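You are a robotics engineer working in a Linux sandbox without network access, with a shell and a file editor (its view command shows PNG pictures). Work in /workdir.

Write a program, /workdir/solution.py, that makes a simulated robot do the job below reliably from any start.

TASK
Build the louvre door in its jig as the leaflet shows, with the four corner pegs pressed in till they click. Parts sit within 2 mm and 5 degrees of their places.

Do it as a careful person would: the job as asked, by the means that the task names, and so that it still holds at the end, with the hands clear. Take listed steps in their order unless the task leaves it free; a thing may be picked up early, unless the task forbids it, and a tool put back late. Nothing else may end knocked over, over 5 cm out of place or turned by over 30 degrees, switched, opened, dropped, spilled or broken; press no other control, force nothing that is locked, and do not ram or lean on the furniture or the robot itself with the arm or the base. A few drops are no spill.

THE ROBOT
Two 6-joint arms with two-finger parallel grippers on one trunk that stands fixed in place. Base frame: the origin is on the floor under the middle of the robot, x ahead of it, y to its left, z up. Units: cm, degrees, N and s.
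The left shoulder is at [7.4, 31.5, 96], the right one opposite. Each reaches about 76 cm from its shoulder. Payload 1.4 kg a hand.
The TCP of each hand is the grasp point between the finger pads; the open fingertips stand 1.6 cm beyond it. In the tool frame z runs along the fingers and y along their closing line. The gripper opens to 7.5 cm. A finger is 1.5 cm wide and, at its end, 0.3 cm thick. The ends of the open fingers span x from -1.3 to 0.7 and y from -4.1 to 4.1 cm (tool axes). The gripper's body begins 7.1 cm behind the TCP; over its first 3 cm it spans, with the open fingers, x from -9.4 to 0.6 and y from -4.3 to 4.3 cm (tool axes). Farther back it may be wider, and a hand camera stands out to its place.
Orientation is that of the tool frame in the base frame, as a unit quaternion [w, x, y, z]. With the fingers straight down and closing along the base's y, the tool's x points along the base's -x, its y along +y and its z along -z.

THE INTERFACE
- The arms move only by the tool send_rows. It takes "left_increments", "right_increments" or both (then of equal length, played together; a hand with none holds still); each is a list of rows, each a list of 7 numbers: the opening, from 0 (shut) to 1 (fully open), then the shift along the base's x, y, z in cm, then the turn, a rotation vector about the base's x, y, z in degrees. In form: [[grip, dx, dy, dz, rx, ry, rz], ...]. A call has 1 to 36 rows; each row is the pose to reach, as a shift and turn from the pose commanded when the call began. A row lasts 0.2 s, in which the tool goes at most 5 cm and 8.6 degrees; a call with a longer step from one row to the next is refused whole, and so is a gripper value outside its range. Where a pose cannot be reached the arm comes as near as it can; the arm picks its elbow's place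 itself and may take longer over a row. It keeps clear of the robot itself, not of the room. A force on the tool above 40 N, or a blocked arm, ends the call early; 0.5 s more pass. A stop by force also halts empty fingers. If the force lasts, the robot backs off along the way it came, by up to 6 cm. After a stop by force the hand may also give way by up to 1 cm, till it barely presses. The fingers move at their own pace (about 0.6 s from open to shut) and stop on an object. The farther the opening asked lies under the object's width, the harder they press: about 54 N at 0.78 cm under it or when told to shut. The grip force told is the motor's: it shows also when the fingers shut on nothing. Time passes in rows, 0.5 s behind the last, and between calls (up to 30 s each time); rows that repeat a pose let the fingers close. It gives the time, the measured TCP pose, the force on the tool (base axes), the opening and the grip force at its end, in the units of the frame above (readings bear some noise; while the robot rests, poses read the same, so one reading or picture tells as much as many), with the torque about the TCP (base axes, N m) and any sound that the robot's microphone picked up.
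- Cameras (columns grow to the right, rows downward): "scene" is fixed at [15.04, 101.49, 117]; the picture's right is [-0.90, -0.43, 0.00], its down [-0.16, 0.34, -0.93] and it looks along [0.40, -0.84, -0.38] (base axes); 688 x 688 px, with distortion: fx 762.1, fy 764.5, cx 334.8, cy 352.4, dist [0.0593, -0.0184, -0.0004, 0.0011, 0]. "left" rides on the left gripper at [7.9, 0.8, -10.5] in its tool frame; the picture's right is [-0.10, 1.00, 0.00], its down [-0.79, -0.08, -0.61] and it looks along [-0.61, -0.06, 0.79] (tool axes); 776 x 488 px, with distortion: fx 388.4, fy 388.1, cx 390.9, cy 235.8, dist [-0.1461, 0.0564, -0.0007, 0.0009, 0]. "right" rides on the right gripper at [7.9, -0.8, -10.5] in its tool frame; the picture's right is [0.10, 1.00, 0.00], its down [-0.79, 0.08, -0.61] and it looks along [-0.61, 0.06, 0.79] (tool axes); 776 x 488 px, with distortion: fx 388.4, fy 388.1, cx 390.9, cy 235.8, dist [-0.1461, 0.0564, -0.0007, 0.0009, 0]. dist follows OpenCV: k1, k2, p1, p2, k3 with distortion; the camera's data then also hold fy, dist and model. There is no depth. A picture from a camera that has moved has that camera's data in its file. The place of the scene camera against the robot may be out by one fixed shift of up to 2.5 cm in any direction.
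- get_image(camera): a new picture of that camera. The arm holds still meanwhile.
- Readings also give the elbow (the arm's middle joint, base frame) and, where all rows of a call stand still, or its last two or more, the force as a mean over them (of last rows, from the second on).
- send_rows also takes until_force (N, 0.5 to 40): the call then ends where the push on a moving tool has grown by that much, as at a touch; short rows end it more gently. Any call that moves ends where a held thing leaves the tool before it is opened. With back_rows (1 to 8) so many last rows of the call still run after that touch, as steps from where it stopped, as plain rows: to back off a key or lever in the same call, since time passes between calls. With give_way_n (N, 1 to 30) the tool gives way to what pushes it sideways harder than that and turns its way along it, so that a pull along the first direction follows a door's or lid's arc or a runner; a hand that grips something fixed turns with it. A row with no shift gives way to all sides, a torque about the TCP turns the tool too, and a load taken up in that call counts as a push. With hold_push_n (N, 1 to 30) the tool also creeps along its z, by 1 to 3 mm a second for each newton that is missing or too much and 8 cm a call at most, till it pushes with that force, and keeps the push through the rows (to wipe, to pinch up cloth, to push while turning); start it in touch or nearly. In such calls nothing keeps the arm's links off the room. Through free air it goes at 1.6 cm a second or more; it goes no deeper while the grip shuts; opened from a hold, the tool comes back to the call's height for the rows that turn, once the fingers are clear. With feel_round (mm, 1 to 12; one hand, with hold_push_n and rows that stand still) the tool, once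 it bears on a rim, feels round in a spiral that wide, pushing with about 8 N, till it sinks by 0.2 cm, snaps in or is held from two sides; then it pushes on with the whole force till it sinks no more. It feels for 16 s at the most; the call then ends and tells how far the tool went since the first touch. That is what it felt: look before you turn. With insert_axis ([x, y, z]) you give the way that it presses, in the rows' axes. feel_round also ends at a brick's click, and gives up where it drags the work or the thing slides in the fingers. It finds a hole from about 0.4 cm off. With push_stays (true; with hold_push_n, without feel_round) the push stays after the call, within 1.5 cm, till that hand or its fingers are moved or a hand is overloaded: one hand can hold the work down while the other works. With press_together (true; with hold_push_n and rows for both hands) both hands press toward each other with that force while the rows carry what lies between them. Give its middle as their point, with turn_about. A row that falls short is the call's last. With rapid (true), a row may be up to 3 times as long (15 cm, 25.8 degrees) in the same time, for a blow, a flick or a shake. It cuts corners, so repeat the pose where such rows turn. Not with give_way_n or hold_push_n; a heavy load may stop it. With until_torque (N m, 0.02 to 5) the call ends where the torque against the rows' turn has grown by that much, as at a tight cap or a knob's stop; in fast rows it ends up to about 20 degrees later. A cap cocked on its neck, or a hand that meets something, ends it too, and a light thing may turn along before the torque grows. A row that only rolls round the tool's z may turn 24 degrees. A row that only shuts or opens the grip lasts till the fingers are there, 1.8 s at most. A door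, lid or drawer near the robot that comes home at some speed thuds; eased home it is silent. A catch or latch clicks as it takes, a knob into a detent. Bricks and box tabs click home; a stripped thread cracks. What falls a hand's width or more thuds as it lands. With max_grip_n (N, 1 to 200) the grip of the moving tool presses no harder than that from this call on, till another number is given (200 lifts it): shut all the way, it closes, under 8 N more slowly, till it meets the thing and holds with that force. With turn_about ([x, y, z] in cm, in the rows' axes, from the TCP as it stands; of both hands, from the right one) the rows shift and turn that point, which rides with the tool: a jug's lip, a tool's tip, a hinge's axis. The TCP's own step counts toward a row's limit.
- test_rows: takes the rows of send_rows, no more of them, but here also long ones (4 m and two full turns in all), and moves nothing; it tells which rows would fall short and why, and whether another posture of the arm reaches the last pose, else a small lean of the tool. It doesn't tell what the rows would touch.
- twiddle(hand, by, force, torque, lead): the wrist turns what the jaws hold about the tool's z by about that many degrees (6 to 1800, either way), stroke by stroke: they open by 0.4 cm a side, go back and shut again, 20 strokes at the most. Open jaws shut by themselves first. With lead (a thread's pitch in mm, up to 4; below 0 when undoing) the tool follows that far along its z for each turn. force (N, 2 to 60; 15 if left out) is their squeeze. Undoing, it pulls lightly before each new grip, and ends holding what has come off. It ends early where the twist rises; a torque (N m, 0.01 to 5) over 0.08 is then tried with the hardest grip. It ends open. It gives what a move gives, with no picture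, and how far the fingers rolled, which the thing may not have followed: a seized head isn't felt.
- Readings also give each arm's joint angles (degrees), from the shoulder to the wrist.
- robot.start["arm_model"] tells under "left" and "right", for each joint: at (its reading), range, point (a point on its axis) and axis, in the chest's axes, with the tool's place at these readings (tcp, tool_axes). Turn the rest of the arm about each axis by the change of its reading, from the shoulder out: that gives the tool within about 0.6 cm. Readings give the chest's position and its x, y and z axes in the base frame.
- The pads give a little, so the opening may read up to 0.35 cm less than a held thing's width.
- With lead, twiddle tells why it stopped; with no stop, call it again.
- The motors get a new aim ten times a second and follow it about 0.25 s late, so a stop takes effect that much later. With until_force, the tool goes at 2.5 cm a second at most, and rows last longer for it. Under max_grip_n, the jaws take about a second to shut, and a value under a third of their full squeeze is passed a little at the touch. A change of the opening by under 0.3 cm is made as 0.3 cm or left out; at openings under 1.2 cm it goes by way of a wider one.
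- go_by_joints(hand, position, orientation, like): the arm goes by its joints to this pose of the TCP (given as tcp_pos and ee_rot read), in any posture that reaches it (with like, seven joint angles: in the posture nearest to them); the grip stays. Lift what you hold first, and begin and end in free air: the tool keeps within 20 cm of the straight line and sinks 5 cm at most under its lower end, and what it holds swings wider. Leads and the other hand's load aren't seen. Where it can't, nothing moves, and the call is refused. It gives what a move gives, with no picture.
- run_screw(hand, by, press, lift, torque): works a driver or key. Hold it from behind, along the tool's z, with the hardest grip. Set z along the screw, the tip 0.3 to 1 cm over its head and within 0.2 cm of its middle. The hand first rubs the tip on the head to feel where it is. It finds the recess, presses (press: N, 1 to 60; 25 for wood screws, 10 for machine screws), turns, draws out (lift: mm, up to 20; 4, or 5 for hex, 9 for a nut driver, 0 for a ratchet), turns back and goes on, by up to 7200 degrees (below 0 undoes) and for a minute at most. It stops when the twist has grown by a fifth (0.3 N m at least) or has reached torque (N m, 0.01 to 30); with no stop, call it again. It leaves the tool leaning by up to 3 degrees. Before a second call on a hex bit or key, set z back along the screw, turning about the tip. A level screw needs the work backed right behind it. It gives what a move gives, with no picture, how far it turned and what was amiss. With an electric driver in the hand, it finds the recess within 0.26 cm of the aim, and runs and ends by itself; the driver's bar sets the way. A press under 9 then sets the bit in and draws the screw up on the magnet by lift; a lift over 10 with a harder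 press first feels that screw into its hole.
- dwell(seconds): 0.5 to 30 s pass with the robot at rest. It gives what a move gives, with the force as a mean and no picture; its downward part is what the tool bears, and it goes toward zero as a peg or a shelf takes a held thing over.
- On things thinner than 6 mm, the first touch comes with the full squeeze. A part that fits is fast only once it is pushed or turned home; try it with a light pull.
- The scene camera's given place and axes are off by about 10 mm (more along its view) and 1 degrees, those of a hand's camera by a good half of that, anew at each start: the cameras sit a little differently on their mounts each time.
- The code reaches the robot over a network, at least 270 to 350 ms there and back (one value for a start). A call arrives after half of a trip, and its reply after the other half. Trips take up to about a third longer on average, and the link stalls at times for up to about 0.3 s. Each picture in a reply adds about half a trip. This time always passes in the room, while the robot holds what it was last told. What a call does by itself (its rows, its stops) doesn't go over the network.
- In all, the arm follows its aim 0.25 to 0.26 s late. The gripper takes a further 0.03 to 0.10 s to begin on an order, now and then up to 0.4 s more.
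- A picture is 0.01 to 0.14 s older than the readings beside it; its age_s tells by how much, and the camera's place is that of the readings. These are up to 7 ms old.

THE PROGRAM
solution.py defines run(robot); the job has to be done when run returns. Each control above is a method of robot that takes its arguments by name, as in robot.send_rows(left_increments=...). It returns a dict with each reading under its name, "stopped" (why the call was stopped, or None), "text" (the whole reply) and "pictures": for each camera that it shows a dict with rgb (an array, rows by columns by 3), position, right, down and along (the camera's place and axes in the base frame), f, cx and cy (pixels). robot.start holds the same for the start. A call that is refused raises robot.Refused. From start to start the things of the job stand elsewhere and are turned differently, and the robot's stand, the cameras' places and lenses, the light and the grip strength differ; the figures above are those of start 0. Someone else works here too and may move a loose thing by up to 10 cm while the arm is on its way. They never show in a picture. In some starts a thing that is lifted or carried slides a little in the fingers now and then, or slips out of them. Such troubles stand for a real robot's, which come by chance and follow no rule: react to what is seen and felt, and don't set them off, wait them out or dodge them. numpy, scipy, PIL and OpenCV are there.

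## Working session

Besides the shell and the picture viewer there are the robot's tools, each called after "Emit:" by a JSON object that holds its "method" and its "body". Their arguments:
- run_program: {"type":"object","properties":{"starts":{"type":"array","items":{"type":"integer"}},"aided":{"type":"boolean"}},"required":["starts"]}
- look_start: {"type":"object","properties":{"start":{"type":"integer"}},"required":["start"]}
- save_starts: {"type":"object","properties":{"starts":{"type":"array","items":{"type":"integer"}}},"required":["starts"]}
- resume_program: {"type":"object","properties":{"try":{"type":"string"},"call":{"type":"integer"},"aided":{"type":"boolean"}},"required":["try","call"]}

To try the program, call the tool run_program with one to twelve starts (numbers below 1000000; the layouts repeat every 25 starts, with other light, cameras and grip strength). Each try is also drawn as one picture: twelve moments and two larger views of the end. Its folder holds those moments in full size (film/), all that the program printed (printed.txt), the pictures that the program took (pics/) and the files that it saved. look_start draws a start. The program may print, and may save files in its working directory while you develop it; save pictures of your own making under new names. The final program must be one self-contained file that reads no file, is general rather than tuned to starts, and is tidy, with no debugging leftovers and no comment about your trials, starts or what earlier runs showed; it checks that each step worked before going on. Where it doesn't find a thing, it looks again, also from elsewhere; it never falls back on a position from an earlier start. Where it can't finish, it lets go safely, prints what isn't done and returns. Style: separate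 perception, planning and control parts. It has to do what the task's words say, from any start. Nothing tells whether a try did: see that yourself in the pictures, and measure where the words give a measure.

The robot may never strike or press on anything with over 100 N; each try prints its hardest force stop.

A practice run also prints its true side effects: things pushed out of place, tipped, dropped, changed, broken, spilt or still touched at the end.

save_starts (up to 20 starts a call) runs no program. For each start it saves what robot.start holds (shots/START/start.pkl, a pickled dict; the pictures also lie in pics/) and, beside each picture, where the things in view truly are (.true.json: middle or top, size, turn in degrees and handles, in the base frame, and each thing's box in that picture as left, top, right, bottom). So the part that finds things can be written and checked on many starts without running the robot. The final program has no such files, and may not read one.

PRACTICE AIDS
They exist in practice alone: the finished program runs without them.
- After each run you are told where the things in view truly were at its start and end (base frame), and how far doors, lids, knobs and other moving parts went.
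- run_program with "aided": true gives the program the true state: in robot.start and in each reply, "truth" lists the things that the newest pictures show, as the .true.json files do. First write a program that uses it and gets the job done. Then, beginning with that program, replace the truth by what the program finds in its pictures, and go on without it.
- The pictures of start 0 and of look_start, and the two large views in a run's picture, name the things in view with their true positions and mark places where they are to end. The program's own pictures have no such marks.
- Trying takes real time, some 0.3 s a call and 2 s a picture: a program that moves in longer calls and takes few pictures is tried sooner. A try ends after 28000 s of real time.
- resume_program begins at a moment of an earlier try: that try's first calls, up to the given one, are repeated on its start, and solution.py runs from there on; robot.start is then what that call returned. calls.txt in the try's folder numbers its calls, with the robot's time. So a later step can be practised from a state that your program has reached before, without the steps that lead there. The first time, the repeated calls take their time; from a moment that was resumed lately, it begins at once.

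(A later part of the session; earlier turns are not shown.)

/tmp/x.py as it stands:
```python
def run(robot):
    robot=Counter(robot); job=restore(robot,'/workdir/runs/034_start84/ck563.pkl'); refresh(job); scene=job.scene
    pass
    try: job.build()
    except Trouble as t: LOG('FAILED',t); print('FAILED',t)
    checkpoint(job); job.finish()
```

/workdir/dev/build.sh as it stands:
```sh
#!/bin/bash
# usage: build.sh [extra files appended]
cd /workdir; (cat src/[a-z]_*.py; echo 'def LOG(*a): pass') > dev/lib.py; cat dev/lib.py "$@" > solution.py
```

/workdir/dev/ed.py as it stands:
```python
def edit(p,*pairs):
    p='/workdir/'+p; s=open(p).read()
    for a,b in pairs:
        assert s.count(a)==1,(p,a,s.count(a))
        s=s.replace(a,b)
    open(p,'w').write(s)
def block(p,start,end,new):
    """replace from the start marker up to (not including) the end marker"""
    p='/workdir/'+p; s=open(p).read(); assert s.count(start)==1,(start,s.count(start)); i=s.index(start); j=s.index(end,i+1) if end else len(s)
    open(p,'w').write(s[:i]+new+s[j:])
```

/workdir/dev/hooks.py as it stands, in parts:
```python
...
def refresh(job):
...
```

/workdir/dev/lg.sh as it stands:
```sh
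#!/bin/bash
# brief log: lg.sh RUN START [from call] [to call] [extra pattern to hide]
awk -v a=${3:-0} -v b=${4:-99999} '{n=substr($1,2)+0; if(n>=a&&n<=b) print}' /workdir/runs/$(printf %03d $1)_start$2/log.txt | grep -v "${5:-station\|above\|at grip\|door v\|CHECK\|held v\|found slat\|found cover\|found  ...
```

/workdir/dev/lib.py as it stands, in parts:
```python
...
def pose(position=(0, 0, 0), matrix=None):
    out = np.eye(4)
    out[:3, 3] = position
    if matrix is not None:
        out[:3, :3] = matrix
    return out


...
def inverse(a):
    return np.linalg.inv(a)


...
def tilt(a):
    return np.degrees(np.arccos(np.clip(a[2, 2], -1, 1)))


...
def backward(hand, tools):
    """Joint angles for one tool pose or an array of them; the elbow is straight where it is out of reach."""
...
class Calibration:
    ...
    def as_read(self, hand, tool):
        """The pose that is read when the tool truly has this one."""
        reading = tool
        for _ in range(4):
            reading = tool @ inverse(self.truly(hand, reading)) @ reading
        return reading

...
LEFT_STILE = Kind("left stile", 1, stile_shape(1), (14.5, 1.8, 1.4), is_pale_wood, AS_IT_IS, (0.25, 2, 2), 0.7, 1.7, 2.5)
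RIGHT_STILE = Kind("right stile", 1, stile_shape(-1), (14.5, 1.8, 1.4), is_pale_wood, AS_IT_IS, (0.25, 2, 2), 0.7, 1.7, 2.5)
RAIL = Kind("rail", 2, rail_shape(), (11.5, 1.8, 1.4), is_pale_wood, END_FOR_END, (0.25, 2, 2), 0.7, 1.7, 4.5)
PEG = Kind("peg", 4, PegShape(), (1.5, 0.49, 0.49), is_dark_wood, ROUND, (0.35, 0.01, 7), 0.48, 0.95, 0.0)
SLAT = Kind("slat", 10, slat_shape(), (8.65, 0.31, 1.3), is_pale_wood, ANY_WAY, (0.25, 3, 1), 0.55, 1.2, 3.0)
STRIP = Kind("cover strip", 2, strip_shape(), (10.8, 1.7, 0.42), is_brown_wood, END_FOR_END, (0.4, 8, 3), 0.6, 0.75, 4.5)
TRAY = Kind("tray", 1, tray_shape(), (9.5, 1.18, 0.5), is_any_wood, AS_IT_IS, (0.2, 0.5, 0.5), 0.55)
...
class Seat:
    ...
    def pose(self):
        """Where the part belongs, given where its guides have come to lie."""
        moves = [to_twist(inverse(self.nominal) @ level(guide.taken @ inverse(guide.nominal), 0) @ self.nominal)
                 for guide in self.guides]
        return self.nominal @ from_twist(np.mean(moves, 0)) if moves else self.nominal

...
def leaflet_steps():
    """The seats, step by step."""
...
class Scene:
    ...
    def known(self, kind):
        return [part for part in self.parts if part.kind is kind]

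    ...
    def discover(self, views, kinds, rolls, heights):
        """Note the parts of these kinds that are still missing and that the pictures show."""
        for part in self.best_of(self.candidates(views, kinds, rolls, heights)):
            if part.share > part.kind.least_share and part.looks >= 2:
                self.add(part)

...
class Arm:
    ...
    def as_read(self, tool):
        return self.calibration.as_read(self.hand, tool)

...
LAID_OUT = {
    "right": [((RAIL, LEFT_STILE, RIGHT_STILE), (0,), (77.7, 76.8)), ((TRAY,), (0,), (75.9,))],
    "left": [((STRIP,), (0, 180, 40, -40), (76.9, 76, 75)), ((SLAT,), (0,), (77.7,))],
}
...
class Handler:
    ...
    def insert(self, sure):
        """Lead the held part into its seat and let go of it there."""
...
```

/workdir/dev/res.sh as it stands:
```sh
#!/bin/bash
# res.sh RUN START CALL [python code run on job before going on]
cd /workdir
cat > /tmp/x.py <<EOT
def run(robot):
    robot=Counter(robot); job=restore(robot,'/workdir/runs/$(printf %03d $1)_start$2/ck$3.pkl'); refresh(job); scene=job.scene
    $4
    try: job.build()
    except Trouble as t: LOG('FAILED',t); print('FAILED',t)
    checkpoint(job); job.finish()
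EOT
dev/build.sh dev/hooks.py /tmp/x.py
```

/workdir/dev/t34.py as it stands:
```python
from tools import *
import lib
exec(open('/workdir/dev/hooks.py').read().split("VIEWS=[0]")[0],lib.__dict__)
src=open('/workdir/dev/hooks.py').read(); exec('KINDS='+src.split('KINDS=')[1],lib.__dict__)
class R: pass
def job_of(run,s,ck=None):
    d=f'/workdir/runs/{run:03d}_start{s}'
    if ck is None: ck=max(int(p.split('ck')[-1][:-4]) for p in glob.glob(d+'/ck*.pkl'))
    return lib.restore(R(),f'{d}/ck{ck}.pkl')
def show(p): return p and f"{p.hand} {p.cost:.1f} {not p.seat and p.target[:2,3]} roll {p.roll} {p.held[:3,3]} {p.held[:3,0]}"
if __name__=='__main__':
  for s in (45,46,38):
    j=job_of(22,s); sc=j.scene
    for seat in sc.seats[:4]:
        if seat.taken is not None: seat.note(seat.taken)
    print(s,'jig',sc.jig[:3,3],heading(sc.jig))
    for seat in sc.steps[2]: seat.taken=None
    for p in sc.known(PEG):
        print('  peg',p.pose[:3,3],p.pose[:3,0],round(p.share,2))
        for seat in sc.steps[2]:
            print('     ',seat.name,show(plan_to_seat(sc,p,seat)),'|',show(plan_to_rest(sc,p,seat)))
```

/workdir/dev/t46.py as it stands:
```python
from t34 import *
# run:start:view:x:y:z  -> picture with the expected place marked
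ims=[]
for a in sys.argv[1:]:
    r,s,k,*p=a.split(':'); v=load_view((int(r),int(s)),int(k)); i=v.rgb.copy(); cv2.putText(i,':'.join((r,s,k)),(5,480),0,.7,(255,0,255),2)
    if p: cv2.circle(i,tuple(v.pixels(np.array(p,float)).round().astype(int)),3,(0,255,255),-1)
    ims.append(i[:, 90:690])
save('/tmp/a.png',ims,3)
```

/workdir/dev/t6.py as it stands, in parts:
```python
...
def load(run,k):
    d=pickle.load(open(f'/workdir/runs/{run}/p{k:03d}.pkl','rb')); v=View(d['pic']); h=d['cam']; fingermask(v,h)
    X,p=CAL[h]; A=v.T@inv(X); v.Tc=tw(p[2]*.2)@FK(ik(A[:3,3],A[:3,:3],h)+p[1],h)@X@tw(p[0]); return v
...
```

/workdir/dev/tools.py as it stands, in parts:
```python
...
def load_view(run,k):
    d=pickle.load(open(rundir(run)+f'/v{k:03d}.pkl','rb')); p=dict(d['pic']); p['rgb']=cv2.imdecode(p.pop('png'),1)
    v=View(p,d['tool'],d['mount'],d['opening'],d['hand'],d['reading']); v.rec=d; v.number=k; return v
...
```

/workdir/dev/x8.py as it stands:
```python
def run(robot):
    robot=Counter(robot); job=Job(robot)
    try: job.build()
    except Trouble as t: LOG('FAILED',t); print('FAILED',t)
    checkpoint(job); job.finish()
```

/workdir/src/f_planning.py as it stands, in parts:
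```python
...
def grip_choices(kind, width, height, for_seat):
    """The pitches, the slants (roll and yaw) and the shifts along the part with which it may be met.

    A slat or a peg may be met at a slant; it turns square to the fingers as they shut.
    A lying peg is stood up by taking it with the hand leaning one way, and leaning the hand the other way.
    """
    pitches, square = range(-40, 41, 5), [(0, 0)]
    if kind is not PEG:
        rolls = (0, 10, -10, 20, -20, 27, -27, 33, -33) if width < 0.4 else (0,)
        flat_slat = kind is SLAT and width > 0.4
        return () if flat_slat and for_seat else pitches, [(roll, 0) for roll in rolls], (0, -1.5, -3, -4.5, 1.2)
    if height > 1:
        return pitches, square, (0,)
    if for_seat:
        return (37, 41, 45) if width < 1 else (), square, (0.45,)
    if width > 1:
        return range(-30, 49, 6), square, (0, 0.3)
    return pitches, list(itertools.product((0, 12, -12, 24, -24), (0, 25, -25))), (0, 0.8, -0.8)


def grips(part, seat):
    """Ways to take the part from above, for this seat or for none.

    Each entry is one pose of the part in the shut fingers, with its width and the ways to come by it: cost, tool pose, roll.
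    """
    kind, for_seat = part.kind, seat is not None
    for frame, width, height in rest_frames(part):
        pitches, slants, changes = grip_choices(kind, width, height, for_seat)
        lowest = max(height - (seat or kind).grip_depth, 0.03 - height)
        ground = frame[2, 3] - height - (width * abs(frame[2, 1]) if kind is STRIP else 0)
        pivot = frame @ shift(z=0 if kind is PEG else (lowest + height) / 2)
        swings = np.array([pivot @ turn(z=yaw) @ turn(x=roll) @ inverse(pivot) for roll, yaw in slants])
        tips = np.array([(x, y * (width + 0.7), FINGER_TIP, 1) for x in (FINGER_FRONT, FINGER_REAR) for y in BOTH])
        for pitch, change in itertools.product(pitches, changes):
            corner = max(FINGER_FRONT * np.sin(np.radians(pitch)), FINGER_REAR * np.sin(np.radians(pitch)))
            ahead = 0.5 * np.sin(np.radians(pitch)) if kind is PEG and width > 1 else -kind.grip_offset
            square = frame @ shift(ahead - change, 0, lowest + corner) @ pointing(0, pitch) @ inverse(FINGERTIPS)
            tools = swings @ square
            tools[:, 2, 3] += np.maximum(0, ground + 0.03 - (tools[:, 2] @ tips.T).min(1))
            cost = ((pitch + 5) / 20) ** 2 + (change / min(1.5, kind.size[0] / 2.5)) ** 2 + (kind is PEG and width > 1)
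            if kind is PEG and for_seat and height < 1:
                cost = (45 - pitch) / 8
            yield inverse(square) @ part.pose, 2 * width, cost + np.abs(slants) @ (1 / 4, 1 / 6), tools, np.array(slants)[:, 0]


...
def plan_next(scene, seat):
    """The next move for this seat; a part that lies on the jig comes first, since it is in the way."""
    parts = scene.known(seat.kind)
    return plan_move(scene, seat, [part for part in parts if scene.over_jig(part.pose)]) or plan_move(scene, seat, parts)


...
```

```bash
cd /workdir && cat > dev/t61.py <<'E'
from t34 import *
import time,re
for a in sys.argv[1:]:
  for d in sorted(glob.glob(f'/workdir/runs/{a}*')):
    r,s=map(int,re.findall(r'\d+',d)[-2:]); ck=min(int(p.split('ck')[-1][:-4]) for p in glob.glob(d+'/ck*.pkl'))
    j=job_of(r,s,ck); sc=j.scene; sc.steps=leaflet_steps(); sc.parts=[]; t=time.time()
    n=0
    while pickle.load(open(f'{d}/v{n:03d}.pkl','rb'))['call']<=ck: n+=1
    for hand,views in (('right',[load_view((r,s),k) for k in range(n-12,n-4)]),('left',[load_view((r,s),k) for k in range(n-4,n)])):
        for kinds,rolls,heights in LAID_OUT[hand]: sc.discover(views,kinds,rolls,heights)
    sl=sorted(sc.known(SLAT),key=lambda p:p.pose[0,3])
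    print(r,s,round(time.time()-t),{k.name[:7]:[round(p.share,2) for p in sc.known(k)] for k in (LEFT_STILE,RIGHT_STILE,RAIL,TRAY,STRIP)}.values(),len(sl),np.diff([p.pose[0,3] for p in sl]).round(1),round(min(p.share for p in sl),2),'tilt',round(max(tilt(p.pose) for p in sl)),flush=True)
E
cd dev; (python3 t61.py 036 > /tmp/o1 &  python3 t61.py 034 > /tmp/o2; wait); cat /tmp/o1 /tmp/o2 | sed 's/np.float64//g; s/dict_values//'
```

```text
36 126 38 ([[(0.92)], [(0.95)], [(0.96), (0.94)], [(0.98)], [(0.81), (0.71)]]) 10 [3.1 3.1 3.  3.3 3.  3.1 3.1 3.1 3.2] 0.62 tilt 6
36 127 41 ([[(0.93)], [(0.94)], [(0.92), (0.91)], [(0.98)], [(0.72), (0.69)]]) 10 [3.  2.9 3.3 3.  3.1 3.1 3.3 3.4 3.1] 0.58 tilt 1
36 129 16 ([[(0.89)], [(0.92)], [(0.93), (0.96)], [(0.98)], [(0.87), (0.78)]]) 10 [3.1 3.1 3.1 3.1 3.1 3.1 3.1 3.1 3.1] 0.75 tilt 1
36 130 23 ([[(0.92)], [(0.95)], [(0.94), (0.94)], [(0.98)], [(0.83), (0.79)]]) 10 [3.2 3.1 3.1 3.1 3.1 3.1 3.2 2.9 3.2] 0.57 tilt 4
36 131 31 ([[(0.93)], [(0.96)], [(0.95), (0.95)], [(0.98)], [(0.82), (0.75)]]) 10 [3.1 3.1 3.  3.  3.1 3.1 3.1 3.1 3.1] 0.69 tilt 1
34 108 23 ([[(0.9)], [(0.94)], [(0.92), (0.92)], [(0.98)], [(0.88), (0.81)]]) 10 [3.1 3.1 3.1 3.1 3.1 3.  3.1 3.1 3.1] 0.61 tilt 1
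34 113 19 ([[(0.9)], [(0.94)], [(0.93), (0.94)], [(0.98)], [(0.85), (0.79)]]) 10 [3.1 3.1 3.1 3.1 3.1 3.1 3.2 3.1 3.1] 0.68 tilt 1
34 114 20 ([[(0.91)], [(0.94)], [(0.94), (0.9)], [(0.98)], [(0.86), (0.78)]]) 10 [3.2 3.1 3.1 3.1 3.1 3.1 3.1 3.1 3.1] 0.68 tilt 4
34 75 15 ([[(0.91)], [(0.95)], [(0.95), (0.94)], [(0.99)], [(0.78), (0.77)]]) 10 [3.1 3.1 3.1 3.1 3.1 3.1 3.1 3.1 3.1] 0.72 tilt 1
34 84 16 ([[(0.91)], [(0.96)], [(0.93), (0.93)], [(0.97)], [(0.77), (0.81)]]) 10 [3.1 3.1 3.1 3.1 3.1 3.1 3.1 3.1 3.1] 0.7 tilt 1
```

```bash
cd /workdir && dev/res.sh 36 129 617 "pass"
```

```text
(no output)
```

Emit:
{"method": "resume_program", "body": {"try": "036_start129", "call": 617, "aided": true}}

```text
start 129: the program ran to its end; ended at 1449 s after 171 calls; force stops 0; side effects: none; picture: runs/039_start129/film.png
truly, at the start (base frame, cm): louvre jig middle [47.5, 4.0, 75.8], turned -90.0 degrees; left slotted stile middle [47.5, -15.5, 76.3], turned -90.0 degrees; lapped rail middle [49.6, -27.3, 76.3], turned -180.0 degrees; cover strip middle [46.8, 50.6, 76.0], turned -93.0 degrees; right slotted stile middle [47.5, -21.9, 76.3], turned -90.0 degrees; lapped rail middle [47.5, -34.9, 76.3], turned 0.0 degrees; cover strip middle [46.5, 44.8, 76.0], turned -93.0 degrees; louvre slat middle [31.9, 33.6, 76.4], turned -93.0 degrees; louvre slat middle [35.0, 33.4, 76.4], turned -93.0 degrees; louvre slat middle [38.1, 33.3, 76.4], turned -93.0 degrees; louvre slat middle [41.2, 33.1, 76.4], turned -93.0 degrees; louvre slat middle [44.3, 33.0, 76.4], turned -93.0 degrees; louvre slat middle [47.4, 32.8, 76.4], turned -93.0 degrees; louvre slat middle [50.5, 32.6, 76.4], turned -93.0 degrees; louvre slat middle [53.6, 32.5, 76.4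], turned -93.0 degrees; louvre slat middle [56.7, 32.3, 76.4], turned -93.0 degrees
truly, at the end (base frame, cm): louvre jig middle [40.9, 3.5, 75.8], turned -90.0 degrees; left slotted stile middle [40.9, 13.2, 78.0], turned -90.0 degrees; lapped rail middle [28.2, 3.6, 78.0], turned -90.0 degrees; cover strip middle [46.8, 50.6, 76.0], turned -93.0 degrees; right slotted stile middle [40.9, -6.2, 78.0], turned -90.0 degrees; lapped rail middle [53.6, 3.5, 78.0], turned 90.0 degrees; cover strip middle [46.5, 44.8, 76.0], turned -93.0 degrees; louvre slat middle [31.9, 33.6, 76.4], turned -93.0 degrees; louvre slat middle [35.0, 33.4, 76.4], turned -93.0 degrees; louvre slat middle [38.1, 33.3, 76.4], turned -93.0 degrees; louvre slat middle [41.2, 33.1, 76.4], turned -93.0 degrees; louvre slat middle [44.3, 33.0, 76.4], turned -93.0 degrees; louvre slat middle [47.4, 32.8, 76.4], turned -93.0 degrees; louvre slat middle [50.5, 32.6, 76.4], turned -93.0 degrees; louvre slat middle [53.6, 32.5, 76.4], turned -93.0 degrees; louvre slat middle [56.7, 32.3, 76.4], turned -93.0 degrees
FAILED there is no peg in reach
```

```bash
cd /workdir; dev/lg.sh 39 129 617 720 "CHECK\|either\|in seat\|door v\|press" | cut -c1-150; grep "TROUBLE\|LOST\|FAILED\|STOP" runs/039*/log.txt
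```

```text
[617] == near right peg right cost 16.0 to rest [ 73.5 -26.2 74.96] roll 0 held [0.12 0.01 1.61] [ 0. 1. -0.]
[620] part v0 25 0.66 [ 0.43 -0.23 -0.22 0.02 -1.69 1.8 ]
[626] at grip [ 0.03 -0.17 0.12 0.41 -0.32 0.13]
[627] width 0.00
[629] LOST a peg was lost [ 73.81 -25.83 74.72]
[635] found peg [ 75.88 -26.53 75.09] yaw 98 tilt 3 share 0.83
[659] peg? [ 76.07 -26.91 74.99] 0.76 2 52 -> [ 76.23 -26.54 74.81] 0.87 2 [14, 15]
[663] peg? [ 75.4 -27.29 75.35] 0.67 2 39 -> [ 75.8 -26.51 75.05] 0.6 2 [16, 17]
[663] found peg [ 76.23 -26.54 74.81] yaw 93 tilt 1 share 0.87
[663] TROUBLE there is no peg in reach
[687] peg? [ 76.33 -26.65 74.83] 0.87 3 73 -> [ 76.34 -26.51 74.77] 0.87 2 [28, 29]
[687] found peg [ 76.34 -26.51 74.77] yaw 95 tilt 1 share 0.87
[687] TROUBLE there is no peg in reach
[711] peg? [ 76.31 -26.73 74.83] 0.83 3 64 -> [ 76.33 -26.5 74.77] 0.86 2 [40, 41]
[715] peg? [ 75.48 -27.32 75.31] 0.67 2 41 -> [ 75.82 -26.52 75.03] 0.69 2 [42, 43]
[715] found peg [ 76.33 -26.5 74.77] yaw 94 tilt 1 share 0.86
[715] TROUBLE there is no peg in reach
[629] LOST a peg was lost [ 73.81 -25.83  74.72]
[663] TROUBLE there is no peg in reach
[687] TROUBLE there is no peg in reach
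[715] TROUBLE there is no peg in reach
[739] TROUBLE there is no peg in reach
[763] TROUBLE there is no peg in reach
[787] TROUBLE there is no peg in reach
[787] FAILED there is no peg in reach
```

```bash
cd /workdir/dev && python3 t46.py 39:129:0:73.81:-25.83:74.72 39:129:1:73.81:-25.83:74.72 39:129:3:73.81:-25.83:74.72 39:129:14:73.81:-25.83:74.72 39:129:15:73.81:-25.83:74.72 36:129:142:73.6:-26.2:74.95; grep "peg?" ../runs/036_start129/log.txt | head -5; sed -n '1,14p' ../runs/039_start129/calls.txt | tail -0
```

```text
[286]    peg? [ 35.76 -40.85  75.3 ] 0.78 3 87 -> [ 35.65 -40.9   75.54] 0.91 2 [71, 72]
[290]    peg? [ 53.55 -46.6   74.78] 0.67 4 83 -> [ 53.51 -46.71  74.86] 0.7 2 [73, 74]
[294]    peg? [ 73.17 -26.72  75.18] 0.73 3 69 -> [ 73.5  -26.2   74.96] 0.84 2 [75, 76]
[298]    peg? [ 35.54 -47.06  74.73] 0.57 2 21 -> [ 35.47 -47.23  74.8 ] 0.59 2 [77, 78]
[302]    peg? [ 75.33 -42.31  75.92] 0.5 3 17 -> [ 75.33 -42.31  75.92] 0.12 0 [79, 80]
```

View /tmp/a.png

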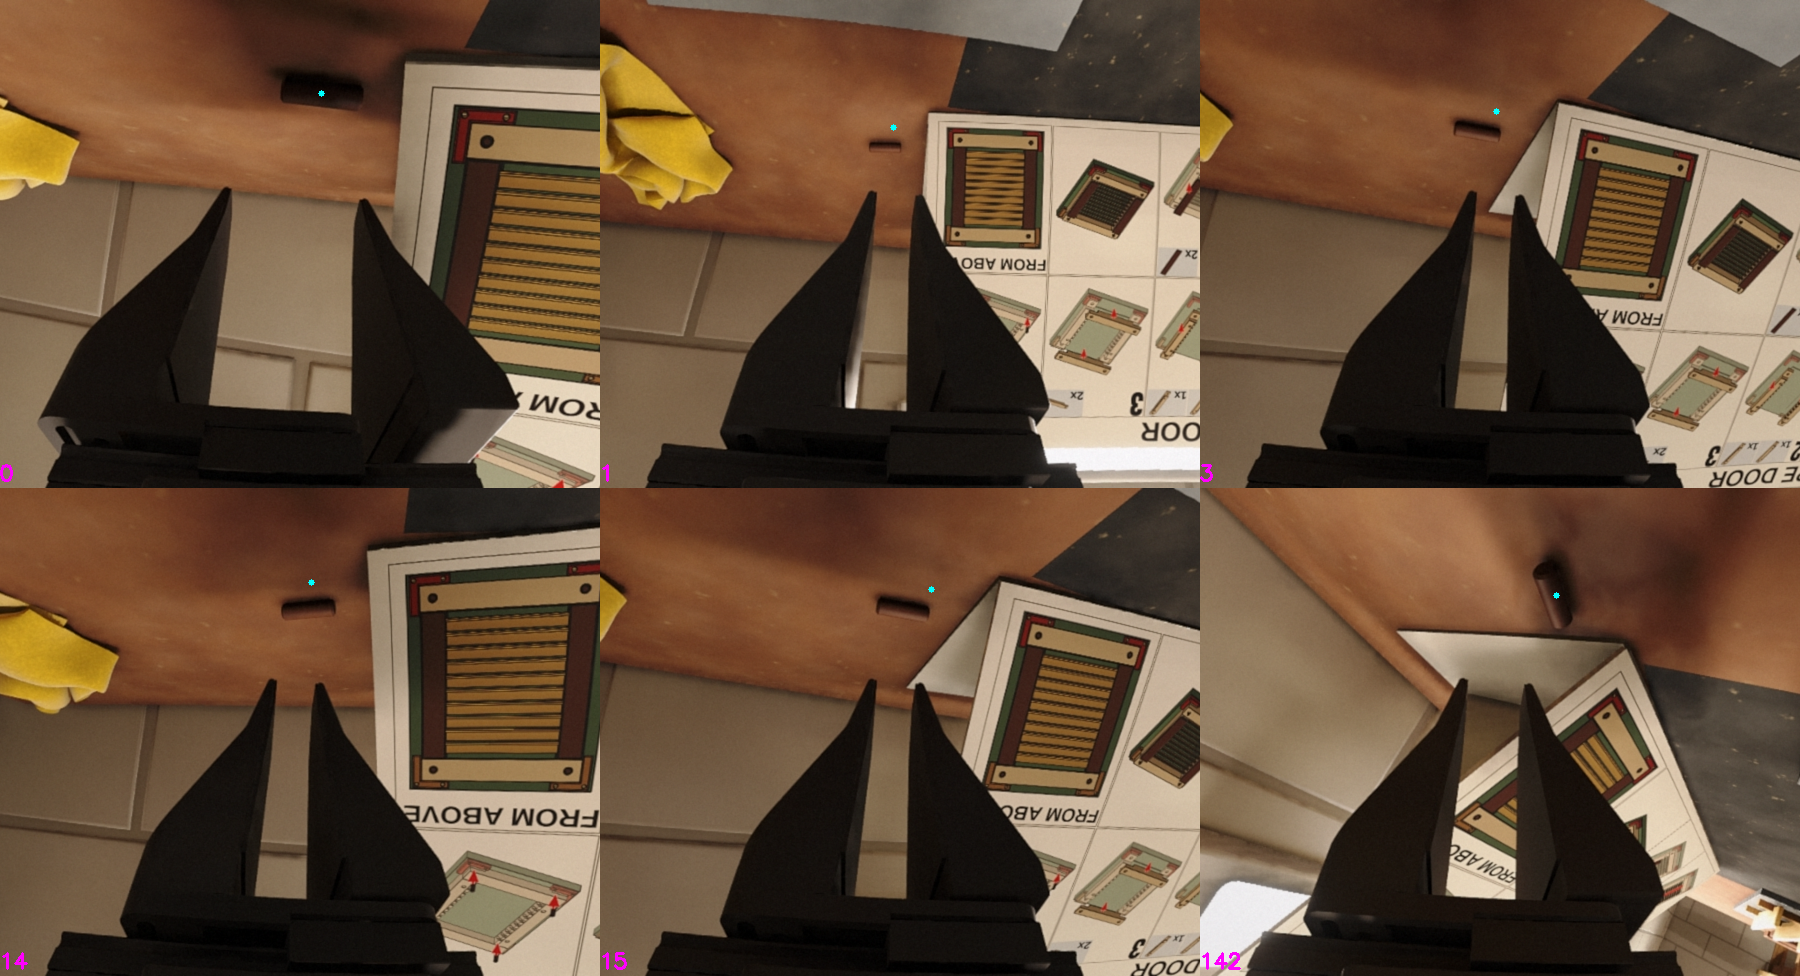

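```bash
cd /workdir && python3 - <<'E'
import sys; sys.path.insert(0,'/workdir/dev')
from ed import *
edit('src/f_planning.py',('square, (0, 0.3)','square, (0,)'),('ahead = 0.5 * np.sin','ahead = 0.85 * np.sin'))
E
dev/build.sh; cat > dev/q.py <<'E'
from t34 import *
j=job_of(36,129,617); lib.refresh(j); sc=j.scene
for dx in (0,.5,1,1.5):
    sc.known(PEG)[0].pose[0,3]=73.5+dx
    p=plan_next(sc,sc.steps[2][3]); print(show(p))
    if p: t=p.part.pose@inverse(p.held); print(t[:3,2],backward('right',sc.calibration.as_read('right',t)))
E
(cd dev; python3 q.py); dev/res.sh 36 129 617 "pass"
```

```text
right 20.6 [-6.  -3.5] roll 0 [0.5  0.01 1.2 ] [ 0.  1. -0.]
[ 0.72 -0.19 -0.67] [  7.67  79.4   35.93  16.14 104.98  14.64]
right 27.7 [-6.  -3.5] roll -24 [-0.44  0.17  2.35] [-0.8   0.39  0.45]
[ 0.63  0.29 -0.72] [  2.46  75.77  41.5   19.19  73.38 -51.4 ]
right 29.9 [-6.  -3.5] roll -24 [-0.44  0.17  2.35] [-0.8   0.39  0.45]
[ 0.63  0.29 -0.72] [  2.45  78.24  36.43  21.79  73.37 -51.41]
None
```

```bash
cd /workdir && python3 - <<'E'
import sys; sys.path.insert(0,'/workdir/dev')
from ed import *
edit('src/f_planning.py',('range(-30, 49, 6), square, (0,)','(*range(-30, 43, 6), 45, 48), [(0, 0), (0, 12), (0, -12)], (0,)'),
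('itertools.product((0, 12, -12, 24, -24), (0, 25, -25))','itertools.product((0, 12, -12), (0, 25, -25))'))
E
dev/build.sh; cat > dev/q.py <<'E'
from t34 import *
j=job_of(36,129,617); lib.refresh(j); sc=j.scene
for dx in (0,.5,1,1.5):
    sc.known(PEG)[0].pose[0,3]=73.5+dx
    p=plan_next(sc,sc.steps[2][3]); print(show(p))
    if p: t=p.part.pose@inverse(p.held); print(t[:3,2],backward('right',sc.calibration.as_read('right',t)))
E
(cd dev; python3 q.py); dev/res.sh 36 129 617 "pass"
```

```text
right 20.4 [-6.  -3.5] roll 0 [0.5  0.01 1.2 ] [-0.14  0.98  0.15]
[ 0.74 -0.03 -0.68] [ 5.65 76.9  41.07 12.37 94.63  5.02]
right 22.6 [-6.  -3.5] roll 0 [0.5  0.01 1.2 ] [-0.14  0.98  0.15]
[ 0.74 -0.03 -0.68] [ 5.61 79.4  35.93 15.01 94.6   4.99]
None
None
```

Emit:
{"method": "resume_program", "body": {"try": "036_start129", "call": 617, "aided": true}}

```text
start 129: the program ran to its end; ended at 1798 s after 388 calls; force stops 0; side effects: none; picture: runs/040_start129/film.png
truly, at the start (base frame, cm): louvre jig middle [47.5, 4.0, 75.8], turned -90.0 degrees; left slotted stile middle [47.5, -15.5, 76.3], turned -90.0 degrees; lapped rail middle [49.6, -27.3, 76.3], turned -180.0 degrees; cover strip middle [46.8, 50.6, 76.0], turned -93.0 degrees; right slotted stile middle [47.5, -21.9, 76.3], turned -90.0 degrees; lapped rail middle [47.5, -34.9, 76.3], turned 0.0 degrees; cover strip middle [46.5, 44.8, 76.0], turned -93.0 degrees; louvre slat middle [31.9, 33.6, 76.4], turned -93.0 degrees; louvre slat middle [35.0, 33.4, 76.4], turned -93.0 degrees; louvre slat middle [38.1, 33.3, 76.4], turned -93.0 degrees; louvre slat middle [41.2, 33.1, 76.4], turned -93.0 degrees; louvre slat middle [44.3, 33.0, 76.4], turned -93.0 degrees;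 louvre slat middle [47.4, 32.8, 76.4], turned -93.0 degrees; louvre slat middle [50.5, 32.6, 76.4], turned -93.0 degrees; louvre slat middle [53.6, 32.5, 76.4], turned -93.0 degrees; louvre slat middle [56.7, 32.3, 76.4], turned -93.0 degrees
truly, at the end (base frame, cm): louvre jig middle [40.9, 3.5, 75.8], turned -90.0 degrees; left slotted stile middle [40.9, 13.3, 78.0], turned -90.0 degrees; lapped rail middle [28.2, 3.6, 78.0], turned -90.0 degrees; cover strip middle [40.9, -6.1, 79.4], turned -90.0 degrees; right slotted stile middle [40.9, -6.1, 78.0], turned -90.0 degrees; lapped rail middle [53.6, 3.5, 78.0], turned 90.0 degrees; cover strip middle [40.9, 13.3, 79.4], turned -90.0 degrees; louvre slat middle [31.9, 3.5, 78.2], turned 90.0 degrees; louvre slat middle [49.9, 3.5, 78.2], turned 90.0 degrees; louvre slat middle [47.9, 3.5, 78.2], turned 90.0 degrees; louvre slat middle [45.9, 3.6, 78.2], turned 90.0 degrees; louvre slat middle [43.9, 3.5, 78.2], turned 90.0 degrees; louvre slat middle [41.9, 3.5, 78.2], turned 90.0 degrees; louvre slat middle [39.9, 3.5, 78.2], turned 90.0 degrees; louvre slat middle [37.9, 3.5, 78.2], turned 90.0 degrees; louvre slat middle [35.9, 3.5, 78.2], turned -90.0 degrees
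```

```bash
cd /workdir; dev/lg.sh 40 129 617 690 "CHECK\|either\|in seat\|door v\|press" | cut -c1-150; grep "TROUBLE\|LOST\|FAILED\|STOP" runs/040*/log.txt
```

```text
[617] == near right peg right cost 20.4 to rest [ 73.5 -26.2 74.96] roll 0 held [0.5 0.01 1.2 ] [-0.14 0.98 0.15]
[620] part v0 28 0.74 [ 0.49 -0.26 -0.27 0.02 -2.04 2.23]
[622] at grip [-0.36 -0.11 0.08 0.39 -0.76 0.13]
[628] held v2 n=28 s=0.97 [ 0.01 -0.55 -0.27 -1.75 -0.58 -0.17] SLID
[636] laid v3 None
[636] LOST a peg was lost [35.21 -0.74 77.42]
[642] found peg [34.82 -0.62 77.59] yaw 79 tilt 0 share 0.95
[642] == near right peg right cost 1.7 to seat [34.82 -0.62 77.59] roll 0 held [-0.34 -0. 1.9 ] [-0.71 -0. 0.71]
[644] part v7 33 0.75 [-0.02 -0.12 -0. -0.02 2.74 -0.58]
[646] at grip [ 0.02 -0.3 0.19 0.54 -0.18 0.56]
[653] held v9 n=20 s=1.00 [ 0.15 0. -0.14 0.01 -4.56 -0.01] SLID
[654] above [ -1.38 0.43 -0.2 -0.07 -15.55 -28.13]
[655] station [ -0.51 0.16 -0.21 -0.22 -15.73 -28.74]
[656] station [ -0.13 0.73 -0.45 0.12 -15.54 -28.96]
[657] station [ -0.18 0.4 -0.26 0.05 -7.73 -15.46]
[658] station [ 0.64 -0.08 -0.11 -0.44 -0.28 -2.46]
[659] station [ 0.75 -0.15 -0. -0.62 -0.33 -1.95]
[660] strained v10 n=150 s=0.85 [-0.02 -0.2 0.03 -0.04 -0.13 -0.02]
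[660] DEPTH near right peg -0.13 -0.24
[664] RESULT near right peg v11 (25, 0.81, ([ 0.26, 0.02, 0.03, -0.03, 0.28, -0.6 ]), (-0.26))
[676] NOTE 676 heard snap
[679] RESULT near right peg v13 (28, 0.8, ([ 1.74, -0.01, -0.01, -0.03, -0.41, -0.27]), (-0.31))
[679] == slat 10 left cost 0.3 to seat [32.88 33.25 76.44] roll 0 held [-3.04 0. 1.9 ] [-1. -0. -0.09]
[682] part v14 130 0.86 [-0.12 -0.09 -0.07 -0.49 -0.39 0.17]
[684] at grip [ 0.18 0.01 -0.04 -0.37 -0.16 0.24]
[636] LOST a peg was lost [35.21 -0.74 77.42]
```

```bash
cd /workdir && dev/build.sh dev/hooks.py dev/x8.py && cat > dev/tr.sh <<'E'
#!/bin/bash
# troubles of a run: tr.sh RUN
for d in /workdir/runs/$(printf %03d $1)_start*; do echo "--- ${d##*/} clicks $(grep -c 'heard snap' $d/log.txt) slid $(grep -c SLID $d/log.txt)"; grep "TROUBLE\|LOST\|FAILED\|STOP\|NOTE" $d/log.txt | grep -v "heard snap" | sed 's/  */ /g' | cut -c1-110 | head -${2:-14}; done
E
chmod +x dev/tr.sh
```

```text
(no output)
```

Emit:
{"method": "run_program", "body": {"starts": [132,135,136,137,138], "aided": true}}

```text
start 132: the program ran to its end; ended at 1241 s after 604 calls; force stops 0; side effects: none; picture: runs/041_start132/film.png
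truly, at the start (base frame, cm): louvre jig middle [47.5, 14.0, 75.8], turned -90.0 degrees; left slotted stile middle [46.6, -5.2, 76.3], turned -89.0 degrees; lapped rail middle [57.9, -17.6, 76.3], turned -1.0 degrees; cover strip middle [47.7, 56.2, 76.0], turned 86.0 degrees; right slotted stile middle [46.7, -11.6, 76.3], turned -89.0 degrees; lapped rail middle [46.8, -24.6, 76.3], turned 1.0 degrees; cover strip middle [48.4, 51.0, 76.0], turned -92.0 degrees; louvre slat middle [34.0, 39.6, 76.4], turned -92.0 degrees; louvre slat middle [37.1, 39.5, 76.4], turned -92.0 degrees; louvre slat middle [40.2, 39.4, 76.4], turned -92.0 degrees; louvre slat middle [43.3, 39.3, 76.4], turned -92.0 degrees; louvre slat middle [46.4, 39.2, 76.4], turned -92.0 degrees; louvre slat middle [49.5, 39.1, 76.4], turned -92.0 degrees; louvre slat middle [52.6, 39.0, 76.4], turned -92.0 degrees; louvre slat middle [55.7, 38.9, 76.4], turned -92.0 degrees; louvre slat middle [58.8, 38.8, 76.4], turned -92.0 degrees
truly, at the end (base frame, cm): louvre jig middle [43.2, 14.2, 75.8], turned -90.0 degrees; left slotted stile middle [43.1, 23.9, 78.0], turned -90.0 degrees; lapped rail middle [30.4, 14.1, 78.0], turned 90.0 degrees; cover strip middle [47.7, 56.2, 76.0], turned 86.0 degrees; right slotted stile middle [43.3, 4.5, 78.0], turned -90.0 degrees; lapped rail middle [55.9, 14.3, 78.0], turned 90.0 degrees; cover strip middle [48.4, 51.0, 76.0], turned -92.0 degrees; louvre slat middle [34.0, 39.6, 76.4], turned -92.0 degrees; louvre slat middle [37.1, 39.5, 76.4], turned -92.0 degrees; louvre slat middle [40.2, 39.4, 76.4], turned -92.0 degrees; louvre slat middle [43.3, 39.3, 76.4], turned -92.0 degrees; louvre slat middle [46.4, 39.2, 76.4], turned -92.0 degrees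; louvre slat middle [49.5, 39.1, 76.4], turned -92.0 degrees; louvre slat middle [52.6, 39.0, 76.4], turned -92.0 degrees; louvre slat middle [55.7, 38.9, 76.4], turned -92.0 degrees; louvre slat middle [58.8, 38.8, 76.4], turned -92.0 degrees
FAILED there is no peg in reach

start 135: the program ran to its end; ended at 1707 s after 910 calls; force stops 0; side effects: none; picture: runs/041_start135/film.png
truly, at the start (base frame, cm): louvre jig middle [37.5, 9.0, 75.8], turned -90.0 degrees; left slotted stile middle [37.5, -10.5, 76.3], turned -90.0 degrees; lapped rail middle [37.5, -23.5, 76.3], turned 0.0 degrees; cover strip middle [37.0, 54.0, 76.0], turned -90.0 degrees; right slotted stile middle [34.2, -16.2, 76.3], turned 93.0 degrees; lapped rail middle [37.5, -29.9, 76.3], turned 0.0 degrees; cover strip middle [37.0, 48.2, 76.0], turned -90.0 degrees; louvre slat middle [23.0, 36.3, 76.4], turned -90.0 degrees; louvre slat middle [26.1, 36.3, 76.4], turned -90.0 degrees; louvre slat middle [29.2, 36.3, 76.4], turned -90.0 degrees; louvre slat middle [32.3, 36.3, 76.4], turned -90.0 degrees; louvre slat middle [35.4, 36.3, 76.4], turned -90.0 degrees; louvre slat middle [38.5, 36.3, 76.4], turned -90.0 degrees; louvre slat middle [41.6, 36.3, 76.4], turned -90.0 degrees; louvre slat middle [44.7, 36.3, 76.4], turned -90.0 degrees; louvre slat middle [47.8, 36.3, 76.4], turned -90.0 degrees
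truly, at the end (base frame, cm): louvre jig middle [37.5, 9.0, 75.8], turned -90.0 degrees; left slotted stile middle [37.5, 18.7, 78.0], turned -90.0 degrees; lapped rail middle [24.8, 9.0, 78.0], turned 90.0 degrees; cover strip middle [37.5, -0.7, 79.4], turned -90.0 degrees; right slotted stile middle [37.5, -0.7, 78.0], turned -90.0 degrees; lapped rail middle [50.2, 9.0, 78.0], turned -90.0 degrees; cover strip middle [37.6, 18.7, 79.4], turned -90.0 degrees; louvre slat middle [28.5, 9.0, 78.2], turned 90.0 degrees; louvre slat middle [46.5, 9.0, 78.2], turned 90.0 degrees; louvre slat middle [44.5, 9.0, 78.2], turned 90.0 degrees; louvre slat middle [42.5, 9.0, 78.2], turned 90.0 degrees; louvre slat middle [40.5, 9.0, 78.2], turned 90.0 degrees; louvre slat middle [38.5, 9.0, 78.2], turned 90.0 degrees; louvre slat middle [36.5, 9.0, 78.2], turned 90.0 degrees; louvre slat middle [34.5, 9.0, 78.2], turned 90.0 degrees; louvre slat middle [32.5, 8.9, 78.2], turned 90.0 degrees

start 136: the program ran to its end; ended at 1516 s after 825 calls; force stops 0; side effects: none; picture: runs/041_start136/film.png
truly, at the start (base frame, cm): louvre jig middle [42.5, 14.0, 75.8], turned -90.0 degrees; left slotted stile middle [43.6, -5.1, 76.3], turned -91.0 degrees; lapped rail middle [43.3, -18.1, 76.3], turned -1.0 degrees; cover strip middle [40.3, 59.6, 75.6], turned 72.0 degrees; right slotted stile middle [43.4, -11.5, 76.3], turned -91.0 degrees; lapped rail middle [45.1, -24.7, 76.3], turned -5.0 degrees; cover strip middle [40.7, 50.6, 76.0], turned -90.0 degrees; louvre slat middle [26.8, 38.8, 76.4], turned -90.0 degrees; louvre slat middle [29.9, 38.8, 76.4], turned -90.0 degrees; louvre slat middle [33.0, 38.7, 76.4], turned -90.0 degrees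; louvre slat middle [36.1, 38.7, 76.4], turned -90.0 degrees; louvre slat middle [39.2, 38.7, 76.4], turned -90.0 degrees; louvre slat middle [42.3, 38.7, 76.4], turned -90.0 degrees; louvre slat middle [45.4, 38.7, 76.4], turned -90.0 degrees; louvre slat middle [48.5, 38.7, 76.4], turned -90.0 degrees; louvre slat middle [51.6, 38.7, 76.4], turned -90.0 degrees
truly, at the end (base frame, cm): louvre jig middle [42.5, 14.0, 75.8], turned -90.0 degrees; left slotted stile middle [42.5, 23.7, 78.0], turned -90.0 degrees; lapped rail middle [55.2, 14.0, 78.0], turned -90.0 degrees; cover strip middle [42.5, 4.3, 79.4], turned 90.0 degrees; right slotted stile middle [42.5, 4.3, 78.0], turned -90.0 degrees; lapped rail middle [29.8, 14.0, 78.0], turned 90.0 degrees; cover strip middle [42.5, 23.7, 79.4], turned -90.0 degrees; louvre slat middle [33.5, 14.0, 78.2], turned 90.0 degrees; louvre slat middle [51.5, 14.0, 78.2], turned 90.0 degrees; louvre slat middle [49.5, 14.0, 78.2], turned 90.0 degrees; louvre slat middle [47.5, 14.0, 78.2], turned 90.0 degrees; louvre slat middle [45.5, 14.0, 78.2], turned 90.0 degrees; louvre slat middle [43.5, 14.0, 78.2], turned 90.0 degrees; louvre slat middle [41.5, 14.0, 78.2], turned 90.0 degrees; louvre slat middle [39.5, 14.1, 78.2], turned 90.0 degrees; louvre slat middle [37.5, 14.0, 78.2], turned 90.0 degrees

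start 137: the program ran to its end; ended at 1670 s after 892 calls; force stops 0; side effects: none; picture: runs/041_start137/film.png
truly, at the start (base frame, cm): louvre jig middle [37.5, 14.0, 75.8], turned -90.0 degrees; left slotted stile middle [37.5, -5.4, 76.3], turned -93.0 degrees; lapped rail middle [44.0, -17.9, 76.3], turned 176.0 degrees; cover strip middle [35.1, 60.1, 76.0], turned -85.0 degrees; right slotted stile middle [37.1, -11.8, 76.3], turned -93.0 degrees; lapped rail middle [36.5, -24.8, 76.3], turned -3.0 degrees; cover strip middle [27.6, 54.4, 76.0], turned 96.0 degrees; louvre slat middle [22.7, 41.3, 76.4], turned -85.0 degrees; louvre slat middle [25.8, 41.6, 76.4], turned -85.0 degrees; louvre slat middle [28.9, 41.8, 76.4], turned -85.0 degrees; louvre slat middle [32.0, 42.1, 76.4], turned -85.0 degrees; louvre slat middle [35.1, 42.3, 76.4], turned -85.0 degrees; louvre slat middle [38.2, 42.6, 76.4], turned -85.0 degrees; louvre slat middle [41.3, 42.9, 76.4], turned -85.0 degrees; louvre slat middle [44.4, 43.1, 76.4], turned -85.0 degrees; louvre slat middle [47.5, 43.4, 76.4], turned -85.0 degrees
truly, at the end (base frame, cm): louvre jig middle [39.7, 14.1, 75.8], turned -90.0 degrees; left slotted stile middle [39.8, 23.8, 78.0], turned -90.0 degrees; lapped rail middle [27.0, 14.2, 78.0], turned -90.0 degrees; cover strip middle [39.8, 4.4, 79.4], turned -90.0 degrees; right slotted stile middle [39.7, 4.4, 78.0], turned -90.0 degrees; lapped rail middle [52.4, 14.1, 78.0], turned -90.0 degrees; cover strip middle [39.8, 23.9, 79.4], turned 90.0 degrees; louvre slat middle [30.7, 14.2, 78.2], turned 90.0 degrees; louvre slat middle [48.7, 14.1, 78.2], turned 90.0 degrees; louvre slat middle [46.7, 14.1, 78.2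], turned 90.0 degrees; louvre slat middle [44.7, 14.1, 78.2], turned 90.0 degrees; louvre slat middle [42.7, 14.1, 78.2], turned 90.0 degrees; louvre slat middle [40.7, 14.1, 78.2], turned 90.0 degrees; louvre slat middle [38.7, 14.1, 78.2], turned 90.0 degrees; louvre slat middle [36.7, 14.1, 78.2], turned 90.0 degrees; louvre slat middle [34.7, 14.1, 78.2], turned 90.0 degrees

start 138: the program ran to its end; ended at 1894 s after 1053 calls; force stops 0; side effects: none; picture: runs/041_start138/film.png
truly, at the start (base frame, cm): louvre jig middle [52.5, 4.0, 75.8], turned -90.0 degrees; left slotted stile middle [52.5, -15.5, 76.3], turned -90.0 degrees; lapped rail middle [52.5, -28.5, 76.3], turned 0.0 degrees; cover strip middle [53.3, 49.9, 76.0], turned -89.0 degrees; right slotted stile middle [52.5, -21.9, 76.3], turned -90.0 degrees; lapped rail middle [52.5, -34.9, 76.3], turned 0.0 degrees; cover strip middle [53.4, 44.1, 76.0], turned -89.0 degrees; louvre slat middle [39.6, 32.0, 76.4], turned -89.0 degrees; louvre slat middle [42.7, 32.0, 76.4], turned -89.0 degrees; louvre slat middle [45.8, 32.1, 76.4], turned -89.0 degrees; louvre slat middle [48.9, 32.1, 76.4], turned -89.0 degrees; louvre slat middle [52.0, 32.2, 76.4], turned -89.0 degrees; louvre slat middle [55.1, 32.2, 76.4], turned -89.0 degrees; louvre slat middle [58.2, 32.3, 76.4], turned -89.0 degrees; louvre slat middle [61.3, 32.3, 76.4], turned -89.0 degrees; louvre slat middle [64.4, 32.4, 76.4], turned -89.0 degrees
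truly, at the end (base frame, cm): louvre jig middle [42.3, 3.4, 75.7], turned -91.0 degrees; left slotted stile middle [42.4, 13.2, 77.9], turned -91.0 degrees; lapped rail middle [54.9, 3.3, 78.0], turned 89.0 degrees; cover strip middle [42.1, -6.2, 79.3], turned -91.0 degrees; right slotted stile middle [42.1, -6.2, 77.9], turned -91.0 degrees; lapped rail middle [29.5, 3.6, 77.8], turned 89.0 degrees; cover strip middle [42.4, 13.2, 79.3], turned -91.0 degrees; louvre slat middle [33.2, 3.5, 78.0], turned 89.0 degrees; louvre slat middle [51.2, 3.3, 78.1], turned 89.0 degrees; louvre slat middle [49.2, 3.3, 78.1], turned 89.0 degrees; louvre slat middle [47.2, 3.3, 78.1], turned 89.0 degrees; louvre slat middle [45.2, 3.4, 78.1], turned 89.0 degrees; louvre slat middle [43.2, 3.4, 78.1], turned 89.0 degrees; louvre slat middle [41.2, 3.5, 78.1], turned -91.0 degrees; louvre slat middle [39.2, 3.4, 78.0], turned -91.0 degrees; louvre slat middle [37.2, 3.5, 78.0], turned 89.0 degrees
```

```bash
cd /workdir; dev/tr.sh 41
```

```text
--- 041_start132 clicks 1 slid 1
[383] TROUBLE there is no peg in reach
[427] TROUBLE there is no peg in reach
[471] TROUBLE there is no peg in reach
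[515] TROUBLE there is no peg in reach
[559] TROUBLE there is no peg in reach
[603] TROUBLE there is no peg in reach
[603] FAILED there is no peg in reach
--- 041_start135 clicks 4 slid 8
[85] NOTE 85 left hand out of reach, approached as far as the arm can row 3 (row 3: the arm can't take that po
[86] NOTE 86 left hand out of reach, approached as far as the arm can row 1 (row 1: the arm can't take that po
[87] NOTE 87 left hand out of reach, approached as far as the arm can row 1 (row 1: joint 6 at its end (1 is a
[88] NOTE 88 left hand out of reach, approached as far as the arm can row 1 (row 1: joint 6 at its end (1 is a
[89] NOTE 89 left hand out of reach, approached as far as the arm can row 1 (row 1: joint 6 at its end (1 is a
[90] NOTE 90 left hand out of reach, approached as far as the arm can row 3 (row 3: joint 6 at its end (1 is a
[91] NOTE 91 left hand out of reach, approached as far as the arm can row 1 (row 1: joint 6 at its end (1 is a
[92] NOTE 92 left hand out of reach, approached as far as the arm can row 1 (row 1: joint 6 at its end (1 is a
[94] NOTE 94 left hand out of reach, approached as far as the arm can row 2 (row 2: joint 6 at its end (1 is a
[195] STOP 195 stopped in row 4 (right hand): the held thing left the tool; the commanded pose is now the meas
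[195] LOST a rail was lost [ 38.17 -23.58 80.7 ]
[649] TROUBLE the slat 4 does not go in
[816] TROUBLE the slat 9 does not go in
--- 041_start136 clicks 4 slid 2
--- 041_start137 clicks 4 slid 1
[573] NOTE 573 left hand out of reach, approached as far as the arm can row 2 (row 2: the arm would meet the r
[576] NOTE 576 left hand out of reach, approached as far as the arm can row 6 (row 6: the arm would meet the r
--- 041_start138 clicks 4 slid 4
[163] STOP 163 stopped in row 5 (right hand): the held thing left the tool; the commanded pose is now the meas
[164] LOST a right stile was lost [ 45.83 -10.07 85.76]
[316] STOP 316 stopped in row 2 (right hand): the held thing left the tool; the commanded pose is now the meas
[317] LOST a peg was lost [37.29 0.25 83.78]
[400] TROUBLE the jig had to be found anew
[552] LOST a peg was lost [ 27.67 -11.28 76.44]
[579] LOST a peg was lost [ 61.5 -47.32 74.94]
[917] LOST a slat was lost [65.81 31.94 76.21]
[999] TROUBLE the left cover strip does not go in
```

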